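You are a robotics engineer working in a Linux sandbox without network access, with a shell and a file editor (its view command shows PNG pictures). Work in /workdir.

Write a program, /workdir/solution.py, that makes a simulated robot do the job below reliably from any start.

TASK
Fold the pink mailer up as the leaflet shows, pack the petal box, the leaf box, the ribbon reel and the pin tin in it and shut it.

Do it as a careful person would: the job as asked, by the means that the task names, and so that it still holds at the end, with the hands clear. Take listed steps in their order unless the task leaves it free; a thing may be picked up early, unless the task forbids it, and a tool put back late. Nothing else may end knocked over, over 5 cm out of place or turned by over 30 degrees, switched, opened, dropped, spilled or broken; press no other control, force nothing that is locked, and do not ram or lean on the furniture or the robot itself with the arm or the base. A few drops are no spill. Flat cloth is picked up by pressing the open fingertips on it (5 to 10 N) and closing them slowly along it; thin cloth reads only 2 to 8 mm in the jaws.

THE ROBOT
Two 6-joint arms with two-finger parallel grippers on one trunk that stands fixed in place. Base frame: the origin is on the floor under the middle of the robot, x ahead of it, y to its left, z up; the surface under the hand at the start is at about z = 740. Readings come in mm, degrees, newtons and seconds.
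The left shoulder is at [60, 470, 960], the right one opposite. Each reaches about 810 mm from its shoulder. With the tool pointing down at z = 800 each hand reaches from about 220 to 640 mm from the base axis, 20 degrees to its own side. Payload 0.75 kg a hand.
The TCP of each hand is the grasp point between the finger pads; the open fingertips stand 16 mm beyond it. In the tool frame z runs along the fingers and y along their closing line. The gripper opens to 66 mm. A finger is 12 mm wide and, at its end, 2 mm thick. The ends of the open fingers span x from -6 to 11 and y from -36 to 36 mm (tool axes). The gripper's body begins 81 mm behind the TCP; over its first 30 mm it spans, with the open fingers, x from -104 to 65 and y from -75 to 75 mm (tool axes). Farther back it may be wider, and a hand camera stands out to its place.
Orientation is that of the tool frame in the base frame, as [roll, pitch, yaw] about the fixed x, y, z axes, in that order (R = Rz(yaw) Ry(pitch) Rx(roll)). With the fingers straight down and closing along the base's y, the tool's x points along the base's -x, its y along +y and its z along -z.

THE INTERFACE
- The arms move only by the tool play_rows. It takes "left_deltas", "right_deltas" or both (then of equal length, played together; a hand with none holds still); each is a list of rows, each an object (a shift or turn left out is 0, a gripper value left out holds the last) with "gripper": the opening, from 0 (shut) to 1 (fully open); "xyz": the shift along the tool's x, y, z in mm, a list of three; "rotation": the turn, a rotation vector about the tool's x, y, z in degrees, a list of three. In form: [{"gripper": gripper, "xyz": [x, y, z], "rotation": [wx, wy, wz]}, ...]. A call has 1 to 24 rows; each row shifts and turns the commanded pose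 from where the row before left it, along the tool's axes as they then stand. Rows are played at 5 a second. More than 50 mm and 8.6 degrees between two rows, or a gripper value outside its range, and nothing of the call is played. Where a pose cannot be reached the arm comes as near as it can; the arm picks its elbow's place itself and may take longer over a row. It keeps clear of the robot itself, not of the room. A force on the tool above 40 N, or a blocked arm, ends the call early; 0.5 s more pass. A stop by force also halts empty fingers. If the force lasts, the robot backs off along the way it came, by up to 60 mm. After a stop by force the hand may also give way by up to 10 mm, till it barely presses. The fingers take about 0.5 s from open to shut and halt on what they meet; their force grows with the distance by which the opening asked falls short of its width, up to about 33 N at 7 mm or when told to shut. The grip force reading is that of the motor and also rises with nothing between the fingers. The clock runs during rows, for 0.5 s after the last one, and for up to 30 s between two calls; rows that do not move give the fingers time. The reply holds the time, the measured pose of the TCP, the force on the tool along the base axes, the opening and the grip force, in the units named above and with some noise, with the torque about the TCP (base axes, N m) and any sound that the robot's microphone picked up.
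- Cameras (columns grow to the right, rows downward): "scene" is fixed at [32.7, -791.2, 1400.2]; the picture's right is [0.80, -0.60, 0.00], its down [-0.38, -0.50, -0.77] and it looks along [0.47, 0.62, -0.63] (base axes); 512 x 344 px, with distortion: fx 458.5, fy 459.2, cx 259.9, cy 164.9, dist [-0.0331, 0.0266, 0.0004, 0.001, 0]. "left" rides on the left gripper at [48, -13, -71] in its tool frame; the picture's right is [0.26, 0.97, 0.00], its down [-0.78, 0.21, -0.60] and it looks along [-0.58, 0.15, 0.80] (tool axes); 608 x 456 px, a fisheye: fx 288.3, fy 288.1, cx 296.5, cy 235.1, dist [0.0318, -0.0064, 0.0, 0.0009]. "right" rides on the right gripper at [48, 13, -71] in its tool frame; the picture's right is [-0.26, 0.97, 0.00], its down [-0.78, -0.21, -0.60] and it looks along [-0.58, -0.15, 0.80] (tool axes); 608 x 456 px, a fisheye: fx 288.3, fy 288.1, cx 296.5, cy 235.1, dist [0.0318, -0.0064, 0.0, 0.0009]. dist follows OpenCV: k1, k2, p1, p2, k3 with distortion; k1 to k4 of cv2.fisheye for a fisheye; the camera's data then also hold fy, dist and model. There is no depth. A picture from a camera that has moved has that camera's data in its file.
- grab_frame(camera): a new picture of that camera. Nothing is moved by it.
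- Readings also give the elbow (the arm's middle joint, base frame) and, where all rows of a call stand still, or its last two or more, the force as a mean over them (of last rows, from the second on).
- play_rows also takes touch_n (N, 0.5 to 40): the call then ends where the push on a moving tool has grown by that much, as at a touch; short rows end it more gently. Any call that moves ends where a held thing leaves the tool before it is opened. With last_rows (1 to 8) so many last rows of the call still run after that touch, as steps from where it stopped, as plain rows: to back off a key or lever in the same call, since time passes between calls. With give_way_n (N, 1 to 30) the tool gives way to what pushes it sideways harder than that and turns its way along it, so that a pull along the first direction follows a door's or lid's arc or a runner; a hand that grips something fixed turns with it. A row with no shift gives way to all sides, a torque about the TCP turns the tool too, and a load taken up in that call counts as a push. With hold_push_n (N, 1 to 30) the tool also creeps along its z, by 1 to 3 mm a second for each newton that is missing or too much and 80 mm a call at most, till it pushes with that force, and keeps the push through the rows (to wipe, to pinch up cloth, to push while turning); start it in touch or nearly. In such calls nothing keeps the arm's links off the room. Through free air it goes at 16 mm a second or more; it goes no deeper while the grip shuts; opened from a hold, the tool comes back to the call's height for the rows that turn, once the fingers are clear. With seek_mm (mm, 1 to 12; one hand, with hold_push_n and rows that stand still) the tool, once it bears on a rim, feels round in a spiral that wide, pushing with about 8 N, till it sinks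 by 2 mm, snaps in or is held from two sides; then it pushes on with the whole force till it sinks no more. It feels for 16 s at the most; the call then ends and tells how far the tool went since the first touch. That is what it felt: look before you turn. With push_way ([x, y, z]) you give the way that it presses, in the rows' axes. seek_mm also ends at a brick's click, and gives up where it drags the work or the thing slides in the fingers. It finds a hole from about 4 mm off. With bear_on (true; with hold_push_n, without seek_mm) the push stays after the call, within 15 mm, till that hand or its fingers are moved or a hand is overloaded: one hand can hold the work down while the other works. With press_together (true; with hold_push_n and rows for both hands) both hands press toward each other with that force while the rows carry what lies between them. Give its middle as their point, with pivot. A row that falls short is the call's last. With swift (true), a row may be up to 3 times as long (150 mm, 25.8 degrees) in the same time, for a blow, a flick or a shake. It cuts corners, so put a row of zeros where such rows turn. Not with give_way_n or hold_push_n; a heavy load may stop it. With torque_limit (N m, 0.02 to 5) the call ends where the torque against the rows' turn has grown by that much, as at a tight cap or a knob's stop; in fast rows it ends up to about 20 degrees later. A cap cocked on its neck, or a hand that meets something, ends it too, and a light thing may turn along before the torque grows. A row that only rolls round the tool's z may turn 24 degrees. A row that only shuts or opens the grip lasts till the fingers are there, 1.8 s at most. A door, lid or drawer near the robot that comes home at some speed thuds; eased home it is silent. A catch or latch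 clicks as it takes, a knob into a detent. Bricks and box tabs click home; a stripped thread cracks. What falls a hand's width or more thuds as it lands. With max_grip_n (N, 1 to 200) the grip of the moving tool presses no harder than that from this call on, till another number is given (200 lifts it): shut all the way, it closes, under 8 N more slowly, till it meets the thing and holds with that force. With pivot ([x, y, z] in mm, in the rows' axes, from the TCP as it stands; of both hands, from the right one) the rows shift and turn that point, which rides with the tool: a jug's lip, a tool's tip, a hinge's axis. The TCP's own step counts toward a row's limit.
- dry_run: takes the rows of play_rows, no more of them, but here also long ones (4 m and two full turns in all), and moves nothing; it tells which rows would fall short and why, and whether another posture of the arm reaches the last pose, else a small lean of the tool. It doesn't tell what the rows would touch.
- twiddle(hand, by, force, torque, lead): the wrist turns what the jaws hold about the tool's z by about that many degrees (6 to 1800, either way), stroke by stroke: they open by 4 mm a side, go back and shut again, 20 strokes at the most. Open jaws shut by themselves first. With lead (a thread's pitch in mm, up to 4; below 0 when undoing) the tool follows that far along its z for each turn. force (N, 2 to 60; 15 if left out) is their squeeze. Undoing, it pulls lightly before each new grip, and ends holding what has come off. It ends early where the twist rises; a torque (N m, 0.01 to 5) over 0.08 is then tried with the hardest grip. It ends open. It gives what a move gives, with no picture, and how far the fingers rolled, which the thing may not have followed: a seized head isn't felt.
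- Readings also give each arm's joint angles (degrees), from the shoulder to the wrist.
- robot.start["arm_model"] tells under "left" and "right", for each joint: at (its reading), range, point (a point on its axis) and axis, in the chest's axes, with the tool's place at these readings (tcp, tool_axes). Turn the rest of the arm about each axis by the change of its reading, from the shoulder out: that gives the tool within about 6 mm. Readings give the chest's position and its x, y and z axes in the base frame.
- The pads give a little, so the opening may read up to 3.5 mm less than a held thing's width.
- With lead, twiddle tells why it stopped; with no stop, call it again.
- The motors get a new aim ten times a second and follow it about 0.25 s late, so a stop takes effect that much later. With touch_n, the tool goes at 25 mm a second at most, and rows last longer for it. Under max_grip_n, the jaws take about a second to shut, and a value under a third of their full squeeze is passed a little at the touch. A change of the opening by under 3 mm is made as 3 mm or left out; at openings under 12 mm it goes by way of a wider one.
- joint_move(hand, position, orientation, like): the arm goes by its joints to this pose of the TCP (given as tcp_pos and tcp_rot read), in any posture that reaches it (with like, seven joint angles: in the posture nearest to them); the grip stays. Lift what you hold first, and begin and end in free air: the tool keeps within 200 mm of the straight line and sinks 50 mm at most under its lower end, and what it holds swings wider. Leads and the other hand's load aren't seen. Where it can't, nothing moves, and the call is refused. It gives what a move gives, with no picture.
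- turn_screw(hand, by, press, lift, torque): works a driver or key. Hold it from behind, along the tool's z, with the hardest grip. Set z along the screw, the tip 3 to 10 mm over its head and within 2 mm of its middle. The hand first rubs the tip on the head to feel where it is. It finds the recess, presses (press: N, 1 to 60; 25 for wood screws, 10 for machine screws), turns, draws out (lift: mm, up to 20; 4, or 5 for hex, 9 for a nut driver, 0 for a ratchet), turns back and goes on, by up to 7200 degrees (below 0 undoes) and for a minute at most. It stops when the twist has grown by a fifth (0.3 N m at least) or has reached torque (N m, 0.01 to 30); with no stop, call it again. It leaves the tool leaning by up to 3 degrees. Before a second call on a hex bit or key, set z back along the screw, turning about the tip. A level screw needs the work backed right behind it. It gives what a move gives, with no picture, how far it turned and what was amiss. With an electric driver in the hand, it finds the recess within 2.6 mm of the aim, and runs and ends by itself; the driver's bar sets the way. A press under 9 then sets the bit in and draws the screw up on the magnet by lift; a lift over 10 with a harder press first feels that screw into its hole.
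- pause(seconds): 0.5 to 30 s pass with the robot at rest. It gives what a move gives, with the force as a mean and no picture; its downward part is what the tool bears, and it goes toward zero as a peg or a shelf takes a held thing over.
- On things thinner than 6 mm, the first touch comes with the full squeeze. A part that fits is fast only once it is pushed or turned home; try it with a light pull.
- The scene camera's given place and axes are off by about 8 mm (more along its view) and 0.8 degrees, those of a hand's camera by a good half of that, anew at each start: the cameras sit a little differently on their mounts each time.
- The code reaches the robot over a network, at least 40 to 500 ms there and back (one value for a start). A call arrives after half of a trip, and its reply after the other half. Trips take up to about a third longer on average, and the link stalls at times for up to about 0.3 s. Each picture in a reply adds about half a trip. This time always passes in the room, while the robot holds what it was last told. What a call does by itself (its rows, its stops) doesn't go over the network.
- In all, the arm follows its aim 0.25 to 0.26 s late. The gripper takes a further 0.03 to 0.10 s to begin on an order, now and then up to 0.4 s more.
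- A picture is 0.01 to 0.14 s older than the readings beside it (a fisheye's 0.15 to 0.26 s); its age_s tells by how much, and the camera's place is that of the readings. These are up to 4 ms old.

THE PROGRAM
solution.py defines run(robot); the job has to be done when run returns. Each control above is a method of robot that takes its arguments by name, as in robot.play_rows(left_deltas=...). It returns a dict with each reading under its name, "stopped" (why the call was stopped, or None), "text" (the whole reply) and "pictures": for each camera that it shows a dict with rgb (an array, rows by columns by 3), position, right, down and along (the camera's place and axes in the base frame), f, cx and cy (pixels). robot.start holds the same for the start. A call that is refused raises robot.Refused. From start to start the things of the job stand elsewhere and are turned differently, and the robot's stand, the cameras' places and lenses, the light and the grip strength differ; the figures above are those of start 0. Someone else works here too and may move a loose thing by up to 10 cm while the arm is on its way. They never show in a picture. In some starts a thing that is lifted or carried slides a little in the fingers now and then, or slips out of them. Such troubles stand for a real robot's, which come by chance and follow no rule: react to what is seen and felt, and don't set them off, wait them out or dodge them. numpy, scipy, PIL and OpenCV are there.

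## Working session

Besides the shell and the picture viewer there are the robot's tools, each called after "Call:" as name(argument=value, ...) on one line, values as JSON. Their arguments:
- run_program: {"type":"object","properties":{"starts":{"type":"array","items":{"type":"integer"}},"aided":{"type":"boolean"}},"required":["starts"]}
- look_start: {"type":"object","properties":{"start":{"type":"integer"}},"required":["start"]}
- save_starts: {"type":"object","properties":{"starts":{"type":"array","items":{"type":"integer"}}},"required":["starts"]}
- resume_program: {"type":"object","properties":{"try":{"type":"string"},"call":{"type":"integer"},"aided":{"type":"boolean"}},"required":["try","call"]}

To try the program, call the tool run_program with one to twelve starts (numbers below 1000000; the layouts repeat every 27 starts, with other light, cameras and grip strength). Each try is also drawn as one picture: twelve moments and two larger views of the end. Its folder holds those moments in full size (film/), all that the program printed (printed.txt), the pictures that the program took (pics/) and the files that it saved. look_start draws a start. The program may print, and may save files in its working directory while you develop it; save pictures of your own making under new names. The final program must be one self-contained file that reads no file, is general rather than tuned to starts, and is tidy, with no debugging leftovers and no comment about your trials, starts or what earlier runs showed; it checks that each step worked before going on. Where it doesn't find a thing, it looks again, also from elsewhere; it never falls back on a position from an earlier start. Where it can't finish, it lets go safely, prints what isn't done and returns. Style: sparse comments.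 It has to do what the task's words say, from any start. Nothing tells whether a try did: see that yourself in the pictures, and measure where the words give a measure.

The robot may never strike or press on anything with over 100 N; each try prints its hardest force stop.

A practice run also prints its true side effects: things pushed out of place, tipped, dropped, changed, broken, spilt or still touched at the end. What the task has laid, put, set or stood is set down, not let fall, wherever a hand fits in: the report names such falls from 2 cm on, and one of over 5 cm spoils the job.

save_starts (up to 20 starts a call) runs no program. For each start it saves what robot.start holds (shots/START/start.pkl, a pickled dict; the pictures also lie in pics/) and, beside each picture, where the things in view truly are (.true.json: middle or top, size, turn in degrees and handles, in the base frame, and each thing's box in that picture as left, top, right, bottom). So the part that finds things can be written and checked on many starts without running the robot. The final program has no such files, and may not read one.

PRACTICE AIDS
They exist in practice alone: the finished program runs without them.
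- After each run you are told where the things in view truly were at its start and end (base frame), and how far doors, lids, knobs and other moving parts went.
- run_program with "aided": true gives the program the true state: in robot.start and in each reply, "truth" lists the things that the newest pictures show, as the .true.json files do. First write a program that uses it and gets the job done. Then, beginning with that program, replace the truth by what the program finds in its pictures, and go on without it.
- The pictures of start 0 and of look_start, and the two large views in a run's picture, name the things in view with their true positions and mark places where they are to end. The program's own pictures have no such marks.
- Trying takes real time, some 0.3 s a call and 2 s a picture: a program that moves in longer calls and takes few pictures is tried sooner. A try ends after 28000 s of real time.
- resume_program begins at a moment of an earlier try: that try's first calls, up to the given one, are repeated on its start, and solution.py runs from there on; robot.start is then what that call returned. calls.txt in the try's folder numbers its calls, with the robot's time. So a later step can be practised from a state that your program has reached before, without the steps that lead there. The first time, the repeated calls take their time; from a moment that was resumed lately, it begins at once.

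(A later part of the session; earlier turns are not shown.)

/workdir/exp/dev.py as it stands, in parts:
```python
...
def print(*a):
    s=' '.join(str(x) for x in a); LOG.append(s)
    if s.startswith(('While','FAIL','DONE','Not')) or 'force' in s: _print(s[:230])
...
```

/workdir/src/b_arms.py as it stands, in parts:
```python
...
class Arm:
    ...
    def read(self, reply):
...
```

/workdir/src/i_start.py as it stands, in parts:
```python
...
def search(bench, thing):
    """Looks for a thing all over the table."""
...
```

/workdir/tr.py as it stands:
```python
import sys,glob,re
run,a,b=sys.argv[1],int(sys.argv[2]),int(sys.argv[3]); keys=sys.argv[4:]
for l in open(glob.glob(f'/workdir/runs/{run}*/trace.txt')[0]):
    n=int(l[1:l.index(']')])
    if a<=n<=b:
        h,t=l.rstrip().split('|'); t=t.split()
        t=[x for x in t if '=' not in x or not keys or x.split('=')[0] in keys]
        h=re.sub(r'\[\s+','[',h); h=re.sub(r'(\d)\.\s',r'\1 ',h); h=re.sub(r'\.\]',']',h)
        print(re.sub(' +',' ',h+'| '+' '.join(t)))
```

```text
truly, at the start (base frame, mm): pink mailer middle [425.0, -104.0, 741.0], turned -122.0 degrees; petal box middle [317.0, 144.0, 749.0], turned -165.0 degrees; pink mailer inside top [428.0, -106.0, 743.0], turned -122.0 degrees; leaf box middle [551.0, -435.0, 748.0], turned -26.0 degrees; ribbon reel middle [492.0, 142.0, 749.0], turned -11.0 degrees; pin tin middle [402.0, -341.0, 748.0], turned 92.0 degrees; pink mailer right inner wall middle [333.0, -253.0, 741.0], turned to 0.0 degrees (shut 90.0, open 0.0); pink mailer left front ear middle [414.0, 30.0, 741.0], turned to -0.0 degrees (shut 90.0, open 0.0); pink mailer front wall middle [356.0, -62.0, 741.0], turned to 0.0 degrees (shut 90.0, open 0.0); pink mailer right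 wall top middle [349.0, -228.0, 741.0], turned to 0.0 degrees (shut 90.0, open 0.0); pink mailer right outer wall middle [364.0, -202.0, 741.0], turned to -0.0 degrees (shut 90.0, open 0.0); pink mailer right back ear middle [436.0, -239.0, 741.0], turned to 0.0 degrees (shut 90.0, open 0.0); pink mailer left outer wall middle [485.0, -6.0, 741.0], turned to -0.0 degrees (shut 90.0, open 0.0); pink mailer left wall top middle [500.0, 19.0, 741.0], turned to 0.0 degrees (shut 90.0, open 0.0); pink mailer right front ear middle [300.0, -155.0, 741.0], turned to -0.0 degrees (shut 90.0, open 0.0); pink mailer left inner wall middle [516.0, 44.0, 741.0], turned to 0.0 degrees (shut 90.0, open 0.0)
truly, at the end (base frame, mm): pink mailer inside top [349.0, 10.0, 743.0], turned -104.0 degrees; pink mailer left wall top middle [366.0, 94.0, 795.0], turned to 82.9 degrees (shut 90.0, open 0.0); pink mailer right wall top middle [324.0, -72.0, 795.0], turned to 82.4 degrees (shut 90.0, open 0.0); pink mailer left outer wall middle [366.0, 97.0, 768.0], turned to 89.5 degrees (shut 90.0, open 0.0); pink mailer left inner wall middle [365.0, 90.0, 769.0], turned to 96.3 degrees (shut 90.0, open 0.0); pink mailer left lid wing middle [363.0, 82.0, 773.0], turned to 101.8 degrees (shut 90.0, open 0.0); pink mailer right outer wall middle [323.0, -75.0, 768.0], turned to 89.5 degrees (shut 90.0, open 0.0); pink mailer right inner wall middle [325.0, -68.0, 769.0], turned to 96.7 degrees (shut 90.0, open 0.0); pink mailer right lid wing middle [327.0, -59.0, 773.0], turned to 103.3 degrees (shut 90.0, open 0.0); pink mailer front wall middle [292.0, 24.0, 768.0], turned to 89.2 degrees (shut 90.0, open 0.0); pink mailer tuck flap middle [295.0, 24.0, 767.0], turned to 88.0 degrees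 (shut 90.0, open 0.0); pink mailer lid middle [345.0, 11.0, 792.0], turned to 91.5 degrees (shut 90.0, open 0.0); pink mailer back wall middle [397.0, -2.0, 768.0], turned to 91.0 degrees (shut 90.0, open 0.0)
truly, parts that move: pink mailer right inner wall turns from 90 (shut) to 0 (open) degrees: 0 at the start, 0 to 104.7 on the way, 96.7 at the end; pink mailer left front ear turns from 90 (shut) to 0 (open) degrees: -0 at the start, -47.2 to 172 on the way, 89.5 at the end; pink mailer front wall turns from 90 (shut) to 0 (open) degrees: 0 at the start, -0.1 to 151.4 on the way, 89.2 at the end; pink mailer right wall top turns from 90 (shut) to 0 (open) degrees: 0 at the start, 0 to 92.9 on the way, 82.4 at the end; pink mailer right outer wall turns from 90 (shut) to 0 (open) degrees: -0 at the start, -0 to 90.9 on the way, 89.5 at the end; pink mailer right back ear turns from 90 (shut) to 0 (open) degrees: 0 at the start, -21.1 to 172 on the way, 89.5 at the end; pink mailer left outer wall turns from 90 (shut) to 0 (open) degrees: -0 at the start, -0 to 90.9 on the way, 89.5 at the end; pink mailer left wall top turns from 90 (shut) to 0 (open) degrees: 0 at the start, 0 to 99 on the way, 82.9 at the end
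DONE
repeats {} clicks 4

start 14: the program ran to its end; ended at 1139 s after 543 calls; force stops 0; side effects: none; picture: runs/059_start14/film.png
truly, at the start (base frame, mm): pink mailer middle [329.0, 92.0, 741.0], turned -51.0 degrees; petal box middle [572.0, 404.0, 749.0], turned -160.0 degrees; pink mailer inside top [332.0, 95.0, 743.0], turned -51.0 degrees; leaf box middle [523.0, -335.0, 748.0], turned 54.0 degrees; ribbon reel middle [318.0, 305.0, 749.0], turned 166.0 degrees; pin tin middle [398.0, -225.0, 748.0], turned -138.0 degrees; pink mailer right front ear middle [335.0, -42.0, 741.0], turned to -0.0 degrees (shut 90.0, open 0.0); pink mailer right wall top middle [420.0, -20.0, 741.0], turned to 0.0 degrees (shut 90.0, open 0.0); pink mailer right inner wall middle [439.0, -43.0, 741.0], turned to 0.0 degrees (shut 90.0, open 0.0); pink mailer right outer wall middle [401.0, 3.0, 741.0], turned to -0.0 degrees (shut 90.0, open 0.0); pink mailer front wall middle [266.0, 42.0, 741.0], turned to 0.0 degrees (shut 90.0, open 0.0); pink mailer right back ear middle [459.0, 58.0, 741.0], turned to 0.0 degrees (shut 90.0, open 0.0); pink mailer left back ear middle [323.0, 227.0, 741.0], turned to 0.0 degrees (shut 90.0, open 0.0); pink mailer left lid wing middle [394.0, 269.0, 741.0], turned to 0.0 degrees (shut 90.0, open 0.0); pink mailer back wall middle [392.0, 143.0, 741.0], turned to -0.0 degrees (shut 90.0, open 0.0); pink mailer left outer wall middle [257.0, 182.0, 741.0], turned to -0.0 degrees (shut 90.0, open 0.0)
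truly, at the end (base frame, mm): pink mailer inside top [352.0, -1.0, 743.0], turned -103.0 degrees; pink mailer right wall top middle [328.0, -83.0, 795.0], turned to 81.8 degrees (shut 90.0, open 0.0); pink mailer left wall top middle [367.0, 82.0, 795.0], turned to 82.7 degrees (shut 90.0, open 0.0); pink mailer right outer wall middle [327.0, -86.0, 768.0], turned to 89.5 degrees (shut 90.0, open 0.0); pink mailer left outer wall middle [368.0, 86.0, 768.0], turned to 89.5 degrees (shut 90.0, open 0.0); pink mailer right inner wall middle [329.0, -80.0, 769.0], turned to 97.4 degrees (shut 90.0, open 0.0); pink mailer left inner wall middle [367.0, 79.0, 769.0], turned to 96.5 degrees (shut 90.0, open 0.0); pink mailer right lid wing middle [331.0, -71.0, 773.0], turned to 103.2 degrees (shut 90.0, open 0.0); pink mailer front wall middle [294.0, 12.0, 768.0], turned to 89.1 degrees (shut 90.0, open 0.0); pink mailer tuck flap middle [297.0, 12.0, 767.0], turned to 88.0 degrees (shut 90.0, open 0.0); pink mailer lid middle [348.0, -1.0, 792.0], turned to 91.5 degrees (shut 90.0, open 0.0); pink mailer back wall middle [400.0, -13.0, 768.0], turned to 91.0 degrees (shut 90.0, open 0.0)
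truly, parts that move: pink mailer right front ear turns from 90 (shut) to 0 (open) degrees: -0 at the start, -51.2 to 172 on the way, 89.5 at the end; pink mailer right wall top turns from 90 (shut) to 0 (open) degrees: 0 at the start, 0 to 99 on the way, 81.8 at the end; pink mailer right inner wall turns from 90 (shut) to 0 (open) degrees: 0 at the start, 0 to 101.2 on the way, 97.4 at the end; pink mailer right outer wall turns from 90 (shut) to 0 (open) degrees: -0 at the start, -0 to 90.9 on the way, 89.5 at the end; pink mailer front wall turns from 90 (shut) to 0 (open) degrees: 0 at the start, -0.1 to 152.5 on the way, 89.1 at the end; pink mailer right back ear turns from 90 (shut) to 0 (open) degrees: 0 at the start, -40.4 to 172 on the way, 89.5 at the end; pink mailer left back ear turns from 90 (shut) to 0 (open) degrees: 0 at the start, -21.1 to 172 on the way, 89.5 at the end; pink mailer left lid wing turns from 90 (shut) to 0 (open) degrees: 0 at the start, -0.5 to 172 on the way, 102 at the end
DONE
repeats {} clicks 4

start 15: the program ran to its end; ended at 1158 s after 588 calls; force stops 0; side effects: none; picture: runs/059_start15/film.png
truly, at the start (base frame, mm): pink mailer middle [304.0, -33.0, 741.0], turned -86.0 degrees; petal box middle [293.0, 276.0, 749.0], turned -67.0 degrees; pink mailer inside top [308.0, -33.0, 743.0], turned -86.0 degrees; leaf box middle [377.0, -339.0, 748.0], turned -178.0 degrees; ribbon reel middle [421.0, 385.0, 749.0], turned 13.0 degrees; pin tin middle [266.0, -319.0, 748.0], turned 66.0 degrees; pink mailer right back ear middle [390.0, -137.0, 741.0], turned to 0.0 degrees (shut 90.0, open 0.0); pink mailer right wall top middle [313.0, -178.0, 741.0], turned to 0.0 degrees (shut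 90.0, open 0.0); pink mailer right outer wall middle [311.0, -148.0, 741.0], turned to -0.0 degrees (shut 90.0, open 0.0); pink mailer right inner wall middle [315.0, -207.0, 741.0], turned to 0.0 degrees (shut 90.0, open 0.0); pink mailer right lid wing middle [471.0, -120.0, 741.0], turned to 0.0 degrees (shut 90.0, open 0.0); pink mailer back wall middle [385.0, -28.0, 741.0], turned to -0.0 degrees (shut 90.0, open 0.0); pink mailer right front ear middle [231.0, -147.0, 741.0], turned to -0.0 degrees (shut 90.0, open 0.0); pink mailer lid middle [464.0, -24.0, 741.0], turned to -0.0 degrees (shut 90.0, open 0.0); pink mailer left wall top middle [295.0, 111.0, 741.0], turned to 0.0 degrees (shut 90.0, open 0.0); pink mailer left outer wall middle [297.0, 81.0, 741.0], turned to -0.0 degrees (shut 90.0, open 0.0)
truly, at the end (base frame, mm): pink mailer inside top [361.0, 4.0, 743.0], turned -103.0 degrees; pink mailer left wall top middle [376.0, 88.0, 795.0], turned to 86.8 degrees (shut 90.0, open 0.0); pink mailer right wall top middle [337.0, -78.0, 795.0], turned to 80.8 degrees (shut 90.0, open 0.0); pink mailer left outer wall middle [377.0, 91.0, 768.0], turned to 89.5 degrees (shut 90.0, open 0.0); pink mailer right outer wall middle [337.0, -81.0, 768.0], turned to 89.5 degrees (shut 90.0, open 0.0); pink mailer left inner wall middle [375.0, 84.0, 769.0], turned to 92.4 degrees (shut 90.0, open 0.0); pink mailer right inner wall middle [338.0, -74.0, 770.0], turned to 98.3 degrees (shut 90.0, open 0.0); pink mailer left lid wing middle [374.0, 76.0, 773.0], turned to 101.7 degrees (shut 90.0, open 0.0); pink mailer right lid wing middle [341.0, -66.0, 773.0], turned to 103.3 degrees (shut 90.0, open 0.0); pink mailer front wall middle [303.0, 17.0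, 768.0], turned to 89.4 degrees (shut 90.0, open 0.0); pink mailer tuck flap middle [306.0, 17.0, 767.0], turned to 88.0 degrees (shut 90.0, open 0.0); pink mailer lid middle [357.0, 5.0, 792.0], turned to 91.5 degrees (shut 90.0, open 0.0); pink mailer back wall middle [409.0, -7.0, 768.0], turned to 91.0 degrees (shut 90.0, open 0.0)
truly, parts that move: pink mailer right back ear turns from 90 (shut) to 0 (open) degrees: 0 at the start, -40.4 to 172 on the way, 89.6 at the end; pink mailer right wall top turns from 90 (shut) to 0 (open) degrees: 0 at the start, 0 to 99 on the way, 80.8 at the end; pink mailer right outer wall turns from 90 (shut) to 0 (open) degrees: -0 at the start, -0 to 90.9 on the way, 89.5 at the end; pink mailer right inner wall turns from 90 (shut) to 0 (open) degrees: 0 at the start, 0 to 105.6 on the way, 98.3 at the end; pink mailer right lid wing turns from 90 (shut) to 0 (open) degrees: 0 at the start, -0.5 to 172 on the way, 103.3 at the end; pink mailer back wall turns from 90 (shut) to 0 (open) degrees: -0 at the start, -0 to 151.3 on the way, 91 at the end; pink mailer right front ear turns from 90 (shut) to 0 (open) degrees: -0 at the start, -63.3 to 172 on the way, 89.6 at the end; pink mailer lid turns from 90 (shut) to 0 (open) degrees: -0 at the start, -100.5 to 91.5 on the way, 91.5 at the end
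DONE
repeats {'turn the blank': 2, 'lift the flap': 2, 'raise the front wall': 3} clicks 4
```

```bash
cd /workdir && python3 lg.py 059_start19 230 999; echo; python3 lg.py 059_start8 380 999
```

```text
 [236] stop row 4 right: the held thing left
 [241] {'heard': 'click, click'}
 [247] 527s seat r [0.68] M 363,3 -91 (+0.8 -2.9 -0.4) Rfe=90 Ro=89 Rt=81 Ri=98
[253] 539s fold in the left back ear
 [263] 558s steady l [0.67] M 364,2 -91 (+1.5 -3.6 -0.3) Lfe=-18
 [273] 589s fold_ear l [0.67] M 364,2 -92 (+1.3 -3.8 -0.6) Lbe=102
[273] 589s fold in the left front ear
 [282] 618s fold_ear l [0.65] M 363,2 -91 (+1.1 -4.0 -0.9) Lfe=102
[282] 618s lock the left wall
 [304] 662s seat l [0.6] M 368,-0 -90 (+0.7 -4.5 -0.2) Lfe=90 Lbe=90 Lo=89 Lt=81(70) Li=98(108?) Rt=81(86)
 [329] 704s build_sides r [0.53] M 367,3 -91 (+2.0 -1.9 -1.4) 
[329] 704s pack the petal box
 [332] hover petal box True [508.3 301. 152.2] err [ 4.3 -5. -0.8] z749 t0
 [336] hover petal box True [508.5 300.8 152.2] err [ 4.5 -5.2 -0.8] z749 t0
 [352] seen_inside petal box True [367.8 37.7 -1. ] err [ 1.8 -2.3 -1.1] z752 t0
 [355] 755s put_in l [0.23, 0.54] M 365,22 -91 (+1.7 -3.5 -0.5) Lo=90(52) Lt=81(54) Li=98(64)
[355] 755s pack the leaf box
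 [358] hover leaf box True [ 294.8 -398.8 106. ] err [-5.2 -3.8 -1. ] z748 t0
 [361] hover leaf box True [ 295.2 -399. 106.5] err [-4.8 -4. -0.5] z748 t0
 [376] seen_inside leaf box True [367.5 -12.3 -2.2] err [ 1.5 -3.3 -1.2] z751 t0
 [379] 805s put_in r [0.47] M 365,24 -93 (+2.3 -3.1 -0.6) 
[379] 805s pack the ribbon reel
 [382] hover ribbon reel True [347. 330. 0.] err [ 5. -3. 0.] z749 t0
 [385] hover ribbon reel True [347. 330. 0.] err [ 5. -3. 0.] z749 t0
 [406] seen_inside ribbon reel True [367.8 38.5 0. ] err [ 1.8 -3.5 0. ] z770 t0
 [409] 860s put_in l [0.55] M 365,23 -92 (+1.8 -3.6 -0.3) 
[409] 860s pack the pin tin
 [412] hover pin tin True [ 517.7 -297.8 0. ] err [-2.3 -6.8 0. ] z748 t0
 [415] hover pin tin True [ 517.7 -297.7 0. ] err [-2.3 -6.7 0. ] z748 t0
 [421] stop row 11 right: the held thing left
 [431] search pin tin False [ 517.7 -297.7 0. ] true [ 443. -245. 748. -147.]
 [433] search pin tin False [ 517.7 -297.7 0. ] true [ 443. -245. 748. -147.]
 [435] search pin tin False [ 517.7 -297.7 0. ] true [ 443. -245. 748. -147.]
 [437] search pin tin True [ 441.5 -250. 0. ] err [-1.5 -5. 0. ] z748 t0
[437] 910s pack the pin tin
 [440] hover pin tin True [ 441.5 -250. 0. ] err [-1.5 -5. 0. ] z748 t0
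 [442] hover pin tin True [ 441.5 -250. 0. ] err [-1.5 -5. 0. ] z748 t0
 [458] seen_inside pin tin True [369.3 -11.5 0. ] err [ 1.3 -4.5 0. ] z768 t0
 [461] 957s put_in r [0.45] M 366,26 -92 (+1.5 -3.2 -0.5) B=89
[461] 957s fold the right wing
 [470] 981s take_over_lid r [0.52] M 365,28 -94 (+1.9 -3.3 -0.8) L=9
 [482] 1008s take_over_lid l [0.49] M 365,29 -94 (+2.6 -3.9 -0.5) Rw=172
[482] 1008s fold the left wing
 [501] 1052s fold_far_wing l [0.33, 0.18, 0.38, 0.39, 0.49] M 364,26 -95 (+2.5 -4.5 -1.2) L=25 Lw=103
[501] 1052s fold the flap
 [510] 1073s fold_flap l [0.58] M 371,27 -101 (+0.8 -3.5 -0.9) T=60
[510] 1073s tuck in the flap
 [519] 1089s tuck r [0.64] M 362,29 -103 (+1.8 -2.6 -0.9) L=6 Rw=103
 [526] 1104s tuck l [0.53] M 361,28 -103 (+0.7 -3.8 -0.8) 
 [544] stop row 1 left: the held thing left
 [578] 1192s check_lid l [0.38, 0.36, 0.34, 0.32, 0.47] M 359,31 -105 (+2.5 -1.2 -1.2) L=85(91) T=85~ Lo=90(41)
DONE
[580] 1201s real 2138s cpu 21 M356,32,741 -104 t0 Lfe=89 Lbe=89 Lo=41 Lt=52 Li=63 Lw=102 Rbe=90 Ro=90 Rt=85 Ri=94

 [384] 881s build_sides r [0.56] M 366,2 -92 (-6.1 +0.0 +0.3) B=89
[384] 881s pack the petal box
 [387] hover petal box True [389.7 425.5 -11.2] err [-4.3 0.5 0.8] z749 t0
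 [393] hover petal box True [389. 425.5 -12.3] err [-5. 0.5 -0.3] z749 t0
 [411] seen_inside petal box True [370.5 30.7 -1. ] err [-6.5 0.7 -0. ] z752 t0
 [414] 939s put_in l [0.62] M 366,2 -91 (-6.2 -0.5 +0.5) 
[414] 939s pack the leaf box
 [417] hover leaf box True [ 281.2 -287. 7.8] err [-3.8 -1. 0.8] z748 t0
 [419] hover leaf box True [ 280.5 -287. 6.8] err [-4.5 -1. -0.2] z748 t0
 [437] seen_inside leaf box True [368.3 -33.8 -1.2] err [-5.7 -1.8 0.8] z751 t0
 [440] 994s put_in r [0.6] M 366,1 -92 (-5.2 -0.6 +0.2) 
[440] 994s pack the ribbon reel
 [443] hover ribbon reel True [272.2 337.8 0. ] err [-3.8 -1.2 0. ] z749 t0
 [446] hover ribbon reel True [271.5 338.5 0. ] err [-4.5 -0.5 0. ] z749 t0
 [464] seen_inside ribbon reel True [368.5 30. 0. ] err [-6.5 0. 0. ] z770 t0
 [467] 1048s put_in l [0.67] M 366,1 -92 (-5.0 -0.6 +0.3) 
[467] 1048s pack the pin tin
 [470] hover pin tin True [ 372.2 -339.2 0. ] err [-3.8 -2.2 0. ] z748 t0
 [473] hover pin tin True [ 371.5 -339.2 0. ] err [-4.5 -2.2 0. ] z748 t0
 [489] seen_inside pin tin True [374. -27. 0.] err [-2. -2. 0.] z748 t0
 [492] 1100s put_in r [0.01, 0.59] M 377,88 -98 (-5.6 +1.2 -0.3) 
[492] 1100s fold the right wing
 [502] 1126s take_over_lid r [0.68] M 378,88 -100 (-5.6 +0.0 +0.2) L=9
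 [513] 1154s take_over_lid l [0.53] M 379,89 -100 (-4.0 -2.2 -0.4) Rw=171
[513] 1154s fold the left wing
 [529] 1191s fold_far_wing l [0.73] M 380,88 -101 (-4.8 -1.9 +0.0) L=25 Lw=102
[529] 1191s fold the flap
 [539] 1215s fold_flap l [0.72] M 385,88 -105 (-4.9 -1.2 -0.0) T=62
[539] 1215s tuck in the flap
 [547] 1232s tuck r [0.67] M 372,94 -108 (-5.0 +0.0 -0.1) L=6 Rw=102
 [557] 1252s tuck l [0.63, 0.65] M 372,93 -108 (-5.0 -1.2 -0.2) 
 [606] 1338s check_lid l [0.71] M 362,97 -113 (-3.3 -0.3 +0.4) L=87(92) T=81(88)
DONE
[610] 1348s real 2361s cpu 18 M365,97,741 -113 t0 F=89 B=91 L=92 T=88 Lfe=90 Lbe=90 Lo=90 Lt=82 Li=97 Lw=102
```

```bash
cd /workdir && python3 tr.py 059_start19 283 356 Lo Lt Li | cut -c1-170; echo; python3 tr.py 059_start8 472 492 B L | cut -c1-170
```

```text
[283] travel>swing:1216 l p[-223.7 0.6 40.1] e[-0.4 0.6 -1.3] F[2 1 2] w0.0 | M362,6,741 -90 t0
[284] roll>approach:1230 l p[-218.4 0.1 3.9] e[-0.1 0.1 -0.5] F[-2 -4 4] w0.0 | M362,6,741 -90 t0
[285] attempt>roll:1967 r p[84.7 -1.9 23.6] e[0.5 -0.8 0.2] F[4 -4 3] w8.4 | M362,6,742 -90 t0
[286] attempt>roll:1968 r p[86.1 -1.2 43.9] e[1.9 -0.1 -4.5] F[-5 2 -4] w8.4 | M363,6,766 -91 t3
[287] attempt>roll:1969 l p[-182.9 1.1 22 ] e[-4.6 1.1 -1.4] F[-1 3 -6] w0.0 | M365,2,767 -90 t3 Lo=7 Lt=4 Li=3
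[288] attempt>roll:1970 r p[86.4 -0.2 23.3] e[2.2 0.9 -0.1] F[7 -5 6] w8.4 | M364,4,743 -91 t1 Lo=15 Lt=8 Li=7
[289] attempt>roll:1971 r p[86.3 -0 23.1] e[2.1 1.1 -0.3] F[8 -4 14] w8.4 | M364,5,743 -91 t1 Lo=15 Lt=9 Li=8
[290] roll>go:1962 l p[-110.3 -0.2 92.9] e[1.8 -0.2 2.6] F[-5 -5 1] w0.0 | M364,5,743 -91 t1 Lo=72 Lt=7 Li=6
[291] roll>go:1962 l p[-85.7 -1.3 82.7] e[2 -1.3 2 ] F[-7 -4 3] w19.6 | M364,5,742 -91 t0 Lo=91 Lt=10 Li=8
[292] roll>go:1962 l p[-65.3 -1.3 41.9] e[2 -1.3 0.5] F[-8 -6 3] w47.6 | M364,5,741 -91 t0 Lo=91 Lt=96 Li=12
[293] roll>go:1962 l p[-76.2 1.4 23.6] e[1.1 1.4 2.2] F[8 6 -0] w26.0 | M364,5,741 -91 t0 Lo=91 Lt=99 Li=52
[294] roll>go:1962 l p[-81.4 1 24 ] e[2.8 1 2.6] F[8 7 -0] w16.8 | M364,5,742 -91 t0 Lo=89 Lt=84 Li=82
[295] roll>seat:1990 l p[-81.3 1 23.6] e[2.9 1 2.2] F[9 5 -1] w16.4 | M364,5,741 -91 t0 Lo=89 Lt=84 Li=83
[296] roll>seat:1994 l p[-85.7 1 23.1] e[-1.5 1 2.7] F[-8 -4 12] w10.8 | M364,5,741 -91 t0 Lo=90 Lt=70 Li=110
[297] roll>seat:1994 l p[-83.3 9.4 26.4] e[0.9 9.4 6 ] F[-18 -7 11] w12.0 | M371,2,743 -91 t1 Lo=90 Lt=73 Li=107
[298] roll>seat:1994 l p[-82 16.3 30.7] e[2.2 16.3 10.3] F[-21 -7 13] w13.6 | M378,0,745 -91 t2 Lo=90 Lt=74 Li=107
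[299] roll>seat:1995 l p[-83 3.3 22.2] e[1.2 3.3 0.8] F[9 6 3] w8.4 | M368,3,741 -90 t0 Lo=90 Lt=70 Li=110
[300] seat>let_go:1244 l p[-83.6 2 22.1] e[0.6 2 0.7] F[6 4 -4] w8.4 | M367,4,742 -90 t0 Lo=90 Lt=70 Li=110
[301] seat>let_go:1246 l p[-85.2 0.7 21.5] e[-1 0.7 0.1] F[4 4 -2] w30.4 | M367,4,741 -90 t0 Lo=90 Lt=70 Li=108
[302] seat>let_go:1248 l p[-85.3 0.6 80 ] e[-1.1 0.6 -1.4] F[0 -0 -4] w30.4 | M367,4,741 -90 t0 Lo=90 Lt=70 Li=108
[303] look>swing:1216 l p[-128.9 -26.8 136.1] e[0.6 0.3 1.1] F[5 5 -1] w66.0 | M367,4,741 -90 t0 Lo=90 Lt=70
[305] travel>swing:1216 l p[-83.4 -0.8 100.5] e[-1.4 -0.8 -0.5] F[-6 -4 0] w0.0 | M367,4,741 -90 t0 Lo=90 Lt=70 Li=108
[306] press>approach:1230 l p[-80.9 0.7 64.4] e[1.1 0.7 0.4] F[1 0 3] w0.0 | M367,4,741 -90 t0 Lo=90 Lt=70 Li=108
[307] seat>press:1236 l p[-81.7 -0.3 58.5] e[0.3 -0.3 3.5] F[-0 0 13] w0.0 | M367,4,741 -90 t0 Lo=90 Lt=69 Li=108
[308] seat>press:1237 l p[-82.4 -0.3 58.2] e[-0.4 -0.3 3.2] F[3 -0 26] w0.0 | M367,4,741 -90 t0 Lo=90 Lt=71 Li=107
[309] seat>let_go:1244 l p[-81.7 -0.4 58.4] e[0.3 -0.4 3.4] F[-1 -0 8] w0.0 | M367,4,741 -90 t0 Lo=90 Lt=69 Li=108
[310] seat>let_go:1248 l p[-82.9 -0.1 93.1] e[-0.9 -0.1 -1.9] F[-1 1 -4] w0.0 | M367,4,741 -90 t0 Lo=90 Lt=70 Li=107
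[311] travel>swing:1216 l p[-82.8 -28 99.7] e[-0.8 0 -1.3] F[6 6 -1] w0.0 | M367,4,741 -90 t0 Lo=90 Lt=70 Li=107
[312] press>approach:1230 l p[-81.2 -29.6 64.9] e[0.8 -1.6 0.9] F[1 1 3] w0.0 | M367,4,741 -90 t0 Lo=90 Lt=70 Li=107
[313] approach>settle:455 l p[-82.5 -28.7 63 ] e[-0.5 -0.7 -1 ] F[-0 0 3] w0.0 | M367,4,741 -90 t0 Lo=90 Lt=70 Li=107
[314] seat>press:1236 l p[-81.7 -28 58.5] e[0.3 0 3.5] F[-1 -1 13] w0.0 | M367,4,741 -90 t0 Lo=90 Lt=69 Li=108
[315] seat>press:1237 l p[-82.6 -27.9 58.5] e[-0.6 0.1 3.5] F[3 2 25] w0.0 | M367,4,741 -90 t0 Lo=90 Lt=71 Li=106
[316] seat>let_go:1244 l p[-81.7 -28.2 58.7] e[0.3 -0.2 3.7] F[-4 -3 8] w0.0 | M367,4,741 -90 t0 Lo=90 Lt=69 Li=108
[317] seat>let_go:1248 l p[-82.6 -28.3 93.8] e[-0.6 -0.3 -1.2] F[-1 0 -4] w0.0 | M367,4,741 -90 t0 Lo=90 Lt=70 Li=107
[318] travel>swing:1216 l p[-82.9 28 101 ] e[-0.9 0 0 ] F[-5 -6 0] w0.0 | M367,4,741 -90 t0 Lo=90 Lt=70 Li=107
[319] press>approach:1230 l p[-81.7 29.1 64.3] e[0.3 1.1 0.3] F[1 1 2] w0.0 | M367,4,741 -90 t0 Lo=90 Lt=70 Li=107
[320] seat>press:1236 l p[-83 27.9 58.3] e[-1 -0.1 3.3] F[-2 -2 13] w0.0 | M367,4,741 -90 t0 Lo=90 Lt=70 Li=106
[321] seat>press:1237 l p[-83.2 28.2 58.2] e[-1.2 0.2 3.2] F[4 -1 27] w0.0 | M367,4,741 -90 t0 Lo=90 Lt=71 Li=106
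[322] seat>let_go:1244 l p[-82.2 27.8 58.3] e[-0.2 -0.2 3.3] F[-4 -4 8] w0.0 | M367,4,741 -90 t0 Lo=90 Lt=69 Li=107
[323] seat>let_go:1248 l p[-83.3 28.9 92.1] e[-1.3 0.9 -2.9] F[-1 0 -5] w0.0 | M367,4,741 -90 t0 Lo=90 Lt=70 Li=106
[324] park>swing:1216 l p[-369 -58.4 211.6] e[1.2 0.9 1.6] F[2 5 1] w0.0 | M367,4,741 -90 t0 Li=106
[325] build_sides>let_go:1244 r p[83.7 -4 22.2] e[1.9 2.8 -1.2] F[4 -2 1] w8.4 | M365,4,742 -90 t0 Li=106
[326] build_sides>let_go:1246 r p[81.8 -4.2 22.2] e[0.1 2.5 -1.2] F[1 -0 0] w29.6 | M365,5,741 -90 t0 Li=106
[327] build_sides>let_go:1248 r p[83 -6 79.6] e[1.3 0.7 -3.8] F[-0 -0 -3] w29.6 | M365,5,741 -90 t0 Lt=70
[328] look>swing:1216 r p[130.4 -22.6 134.2] e[0.3 1.8 -0.8] F[-5 5 -1] w65.6 | M365,5,741 -90 t0
[330] park>swing:1216 r p[375.2 -45.8 212 ] e[0.8 2.2 2 ] F[-3 5 0] w65.6 | M365,5,741 -90 t0 Lo=90 Lt=70 Li=106
[331] travel>swing:1216 l p[-299.4 136.4 95.5] e[0.8 0.6 0.5] F[-2 -8 1] w65.6 | M365,5,741 -90 t0 Lo=90 Lt=70 Li=106
[333] pick>hover:1494 l p[-299.9 134.9 35.3] e[1.3 0.8 0.3] F[1 1 3] w65.6 | M365,5,741 -90 t0 Lo=90 Lt=70 Li=106
[334] hover>settle:455 l p[-302.4 134.4 34.7] e[-1.2 0.3 -0.3] F[2 6 -2] w65.6 | M365,5,741 -90 t0 Lo=90 Lt=70 Li=106
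[335] hover>settle:455 l p[-300.8 133.8 34.9] e[0.4 -0.3 -0.1] F[1 4 -2] w65.6 | M365,5,741 -90 t0 Lo=90 Lt=70 Li=106
[337] put_in>pick:1528 l p[-300.1 134.3 24.9] e[1 -0 -0.1] F[-0 1 2] w65.6 | M365,5,741 -90 t0 Lo=90 Lt=70 Li=106
[338] put_in>pick:1530 l p[-300.3 133 5.2] e[0.7 -1.3 0.2] F[0 0 4] w65.6 | M365,5,741 -90 t0 Lo=90 Lt=70 Li=106
[339] put_in>pick:1531 l p[-300.1 133.3 3.4] e[0.9 -1 -1.6] F[-0 -0 3] w47.2 | M365,5,741 -90 t0 Lo=90 Lt=70 Li=106
[340] put_in>pick:1533 l p[-299.7 133.9 31.6] e[1.3 -0.4 -2.4] F[0 -1 -4] w47.2 | M365,5,741 -90 t0 Lo=90 Lt=70 Li=106
[342] attempt>put_in:1631 l p[-213.7 4.2 33.2] e[1.3 1.2 -0.8] F[3 5 -3] w47.2 | M365,5,741 -90 t0 Lo=90 Lt=70 Li=106
[343] attempt>put_in:1633 l p[-146.1 4.7 66.6] e[-1.1 1.7 -1 ] F[-1 -0 -3] w47.2 | M365,5,741 -90 t0 Lo=90 Lt=70 Li=106
[344] attempt>put_in:1637 l p[-28.6 3.7 67 ] e[0.4 0.7 -0.6] F[-8 -6 1] w47.2 | M365,5,741 -90 t0 Lo=90 Lt=70 Li=106
[345] put_in>set_down:1551 l p[-28.4 3.5 17.1] e[0.6 0.5 0.3] F[1 1 3] w47.2 | M365,5,741 -90 t0 Lo=90 Lt=70 Li=106
[346] put_in>set_down:1555 l p[-28.9 2.9 7.1] e[0.1 -0.1 0.3] F[2 2 4] w47.2 | M365,6,741 -90 t0 Lo=87 Lt=64 Li=89
[347] put_in>set_down:1556 l p[-29.8 1.5 3.4] e[-0.8 -1.5 -3.4] F[1 2 2] w55.2 | M364,11,741 -90 t0 Lo=87 Lt=67 Li=87
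[348] put_in>set_down:1557 l p[-29.8 1.5 3.4] e[-0.8 -1.5 -3.4] F[1 2 1] w54.8 | M364,11,741 -90 t0 Lo=87 Lt=67 Li=86
[349] put_in>set_down:1558 l p[-28.4 1.9 71.9] e[0.6 -1.1 -3.1] F[-1 0 -4] w55.2 | M363,26,741 -91 t0 Li=64
[350] put_in>seen_inside:1609 l p[-28 3 116.7] e[1 -0 -3.3] F[-1 -1 -3] w66.0 | M363,26,741 -91 t0 Lt=54 Li=64
[351] put_in>seen_inside:1611 l p[-27.8 3 117.3] e[1.2 -0 -2.7] F[-0 1 -4] w66.0 | M363,26,741 -91 t0 Lt=54 Li=64
[354] look>swing:1216 l p[-128.2 -27.1 135.8] e[1.2 1 0.8] F[3 4 -2] w66.0 | M363,26,741 -91 t0 Lo=52 Lt=54 Li=64
[356] park>swing:1216 l p[-344.1 -62.7 211 ] e[1.9 1.1 1 ] F[3 4 -0] w66.0 | M363,26,741 -91 t0 Lo=52 Lt=54 Li=64

[472] hover>settle:455 r p[340.8 15.9 35.6] e[0.5 -0.2 0.6] F[-3 6 -2] w66.0 | M371,2,741 -92 t0 B=89
[474] put_in>pick:1528 r p[341.4 14.5 25.2] e[1.1 -0.9 0.2] F[0 -0 2] w66.0 | M371,2,741 -92 t0 B=89
[475] pick>settle:455 r p[339.8 15.8 24.8] e[-0.4 0.4 -0.2] F[-2 2 2] w66.0 | M371,2,741 -92 t0 B=89
[476] put_in>pick:1530 r p[342.1 15.4 4.4] e[1.9 0 -0.6] F[-0 0 2] w66.0 | M371,2,741 -92 t0 B=89
[477] put_in>pick:1531 r p[341.7 16.3 4.2] e[1.4 0.9 -0.8] F[-1 1 6] w42.0 | M371,2,741 -92 t0 B=89
[478] put_in>pick:1533 r p[340.9 17.1 33.6] e[0.6 1.6 -0.4] F[1 -1 -5] w42.0 | M371,2,741 -92 t0 B=89
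[479] attempt>put_in:1631 r p[214 3 32.3] e[-1 -0.3 -1.7] F[3 -3 1] w42.0 | M371,2,741 -92 t0 B=89 L=-52
[480] attempt>put_in:1633 r p[144.9 3 67.8] e[-0.1 -0.3 0.2] F[0 0 -2] w42.0 | M371,2,741 -92 t0 B=89 L=-52
[481] attempt>put_in:1637 r p[34.6 4 67.3] e[-0.4 0.7 -0.3] F[9 -5 0] w42.0 | M379,80,741 -97 t0 B=89 L=-53
[482] put_in>set_down:1551 r p[30.2 5 53 ] e[-4.8 1.7 19.2] F[10 -6 20] w42.0 | M380,84,741 -97 t0 B=89 L=-53
[483] put_in>set_down:1555 r p[26.2 7 52.5] e[-8.8 3.7 28.7] F[9 -6 28] w42.0 | M381,87,741 -97 t0 B=89 L=-53
[484] put_in>set_down:1556 r p[23.4 9.5 51.8] e[-11.6 6.2 28 ] F[5 -2 27] w49.5 | M383,94,741 -96 t0 B=89 L=-53
[485] put_in>set_down:1557 r p[23.5 9.4 51.9] e[-11.5 6.1 28.1] F[8 -5 24] w49.5 | M383,94,741 -96 t0 B=89 L=-53
[486] put_in>set_down:1558 r p[34.5 2.3 71 ] e[-0.5 -1 -4 ] F[0 -0 -3] w50.0 | M383,87,741 -98 t0 B=89 L=-53
[487] put_in>seen_inside:1609 r p[35.3 2.3 115.6] e[0.3 -1 -4.4] F[0 -0 -3] w66.0 | M383,87,741 -98 t0 B=89 L=-53
[488] put_in>seen_inside:1611 r p[34.7 2.4 117.6] e[-0.3 -0.9 -2.4] F[-0 0 -4] w66.0 | M383,87,741 -98 t0 B=89 L=-53
[491] look>swing:1216 r p[130.7 -20.7 135.1] e[0.1 0.5 0.1] F[-5 6 -2] w66.0 | M383,87,741 -98 t0 B=89 L=-53
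```

```bash
cd /workdir && cat > t6.py <<'E'
import glob,re,sys
for f in sorted(glob.glob('/workdir/runs/05[789]*/trace.txt')+glob.glob('/workdir/runs/06*/trace.txt')):
    run=f.split('/')[-2]
    if len(sys.argv)>1 and not any(run.startswith(a) for a in sys.argv[1:]): continue
    L=open(f).read().split('\n'); log=open(f.replace('trace','log')).read()
    clicks={int(n):c.count('click') for n,c in re.findall(r"\[(\d+)\] \{[^\n]*'heard': '([^']*)'",log)}
    out=''
    for i,l in enumerate(L):
        if '>seat:' in l and 'roll' in l or 'roll>go' in l and '>seat:' in L[i+1]:
            n=int(l[1:l.index(']')]); h=re.search(r' ([lr]) p\[',l)[1]; H=h.upper()
            if 'roll>go' in l: print(out) if out else 0; out=f'{run[:3]}_{run[9:]:2} {h} '
            g=lambda k:(re.search(f' {H}{k}=(-?\\d+)',l) or [0,'?'])[1]
            out+=f" w{float(re.search(r' w([0-9.]+)',l)[1]):.0f}:{g('o')}/{g('t')}/{g('i')}"+'*'*clicks.get(n,0)
    if out: print(out)
E
python3 t6.py
```

```text
057_0  r  w12:90/70/108 w8:90/70/110 w10:90/80/100** w8:90/80/100
057_0  l  w11:90/70/109 w8:90/76/105 w10:90/81/100** w8:90/80/100
057_1  l  w11:90/77/102 w8:90/78/103 w10:90/81/100** w8:90/81/100
057_1  r  w17:89/84/81 w15:89/80/88 w10:90/72/109 w12:90/77/104 w13:90/77/104 w8:90/72/108
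057_2  l  w12:90/70/107 w8:90/74/106 w10:90/80/100** w8:90/80/100
057_2  r  w15:89/80/88 w8:90/69/111 w10:90/80/100** w8:90/80/100
057_4  l  w11:90/75/104 w8:90/76/105 w10:90/81/100** w8:90/81/100
057_4  r  w18:89/91/72 w17:89/88/77 w10:90/71/109 w13:90/80/101** w8:90/80/101
057_5  l  w17:89/85/80 w14:90/74/96 w11:90/80/100** w9:90/80/100
057_5  r  w18:89/89/75 w16:89/85/80 w11:90/77/104 w12:90/80/100** w9:90/80/101
057_7  l  w11:90/70/108 w8:90/75/106 w10:90/81/99** w8:90/80/100
057_7  r  w16:89/82/85 w8:90/73/108 w10:90/81/99** w8:90/81/99
057_8  r  w11:90/70/108 w8:90/72/108 w11:90/80/100** w8:90/80/100
057_8  l  w10:90/80/99 w8:90/81/99** w8:90/81/99
058_10 r  w11:90/75/104 w8:90/76/104 w10:90/81/99** w8:90/81/99
058_10 l  w14:89/77/92 w8:90/73/107 w10:90/81/100** w8:90/81/100
058_11 r  w11:90/70/109 w8:90/70/110 w10:90/80/101** w8:90/80/101
058_11 l  w11:90/78/101 w8:90/79/101 w9:90/81/100** w8:90/80/100
058_12 r  w10:90/78/102 w8:90/78/102 w10:90/80/100** w8:90/80/100
058_12 l  w11:90/78/102 w8:90/79/101 w10:90/80/100** w8:90/80/100
058_14 l  w12:90/71/104 w8:90/69/111 w10:90/80/101** w8:90/80/101
058_14 r  w11:90/78/101 w8:90/79/101 w10:90/81/100** w8:90/81/100
058_15 l  w8:90/71/109 w8:90/71/109 w10:90/80/101** w9:90/80/101
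058_15 r  w17:89/83/84 w15:89/78/92 w10:90/69/111 w12:90/74/106 w13:90/74/106 w8:90/74/107
058_16 r  w11:90/71/106 w8:90/69/111 w10:90/80/101** w8:90/80/101
058_16 l  w17:89/86/78 w15:90/78/90 w10:90/80/100** w8:90/80/100
058_18 r  w11:90/71/106 w8:90/72/108 w10:90/80/100** w8:90/80/100
058_18 l  w11:90/80/99 w8:90/81/99 w10:90/83/98 w12:90/84/97 w13:90/84/96 w8:90/84/97
058_9  l  w11:90/77/102 w8:90/78/103 w10:90/81/99** w8:90/81/99
058_9  r  w11:90/70/108 w8:90/75/105 w10:90/81/99** w8:90/81/100
059_13 r  w12:90/71/105 w8:90/69/111 w10:90/80/100** w8:90/80/100
059_13 l  w15:90/78/89 w8:90/73/107 w10:90/80/100** w8:90/80/100
059_14 l  w13:89/74/99 w8:90/69/111 w10:90/80/100** w8:90/80/100
059_14 r  w11:90/79/100 w8:90/80/100 w10:90/82/99** w8:90/82/99
059_15 l  w11:90/70/107 w9:90/69/111 w11:90/79/101** w9:90/79/101
059_15 r  w19:89/93/68 w17:89/86/79 w11:90/75/106 w12:90/80/101 w13:90/80/101 w9:90/79/102
059_19 r  w12:90/75/104 w8:90/76/105 w11:90/80/100** w9:90/80/100
059_19 l  w17:89/84/82 w16:89/84/83 w11:90/70/110 w12:90/73/107 w14:90/74/107 w8:90/70/110
059_21 l  w11:90/71/107 w8:90/71/109 w10:90/80/100** w8:90/80/100
059_21 r  w17:89/88/76 w14:89/78/91 w10:90/79/101** w8:90/79/101
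059_22 l  w11:90/70/108 w8:90/77/103 w10:90/81/99** w8:90/81/99
059_22 r  w10:90/79/100 w8:90/80/101** w8:90/80/101
059_23 r  w11:90/76/103 w8:90/77/104 w10:90/81/99** w8:90/81/99
059_23 l  w15:90/79/89 w8:90/69/111 w10:90/80/100** w8:90/80/100
059_24 r  w12:90/71/105 w8:90/72/108 w10:90/81/100** w8:90/81/100
059_24 l  w11:90/78/101 w8:90/79/101 w10:90/81/99** w8:90/81/99
059_25 l  w12:90/70/108 w8:90/75/105 w10:90/80/100** w8:90/80/100
059_25 r  w10:90/78/101 w8:90/80/100 w10:90/81/99** w8:90/81/99
059_26 l  w10:90/81/98 w8:90/81/99 w10:90/84/97 w13:90/87/94 w16:90/88/93 w9:90/87/93
059_26 r  w16:89/84/82 w15:89/82/86 w10:90/73/107 w11:90/79/102 w12:90/80/101 w8:90/63/116
059_26 r  w11:90/71/107 w8:90/69/111 w10:90/81/100** w8:90/79/101
059_3  r  w12:90/71/104 w8:90/70/110 w10:90/81/100** w8:90/80/100
059_3  l  w12:90/71/104 w8:90/69/111 w10:90/80/100** w8:90/80/100
059_8  r  w12:89/72/102 w8:90/69/111 w10:90/80/101** w8:90/80/101
059_8  l  w12:90/70/108 w8:90/73/107 w10:90/80/100** w8:90/80/100
```

```bash
cd /workdir && cat > t7.py <<'E'
import glob,re,numpy as np
for f in sorted(glob.glob('/workdir/runs/0[456]*/trace.txt')):
    last=None
    for l in open(f):
        m=re.search(r'\| M(-?\d+),(-?\d+),(\d+) (-?\d+)',l)
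        if not m: continue
        p=np.array(m.groups(),float)
        if last is not None and np.hypot(*(p-last)[:2])>25 and not re.search('drag:|hold_front:',l): print(f.split('/')[-2],l.split(' p[')[0],last,p)
        last=p
E
python3 t7.py | tail -30
```

```text
054_start3 [427] back_off>let_go:1221 r [378.  31. 741. -91.] [375.   6. 741. -88.]
054_start3 [458] act>fold_ear:1872 l [391.  10. 742. -88.] [376. -73. 742. -80.]
054_start3 [469] act>fold_ear:1872 l [380. -77. 741. -75.] [ 424. -153.  741.  -68.]
059_start8 [481] attempt>put_in:1637 r [371.   2. 741. -92.] [379.  80. 741. -97.]
```

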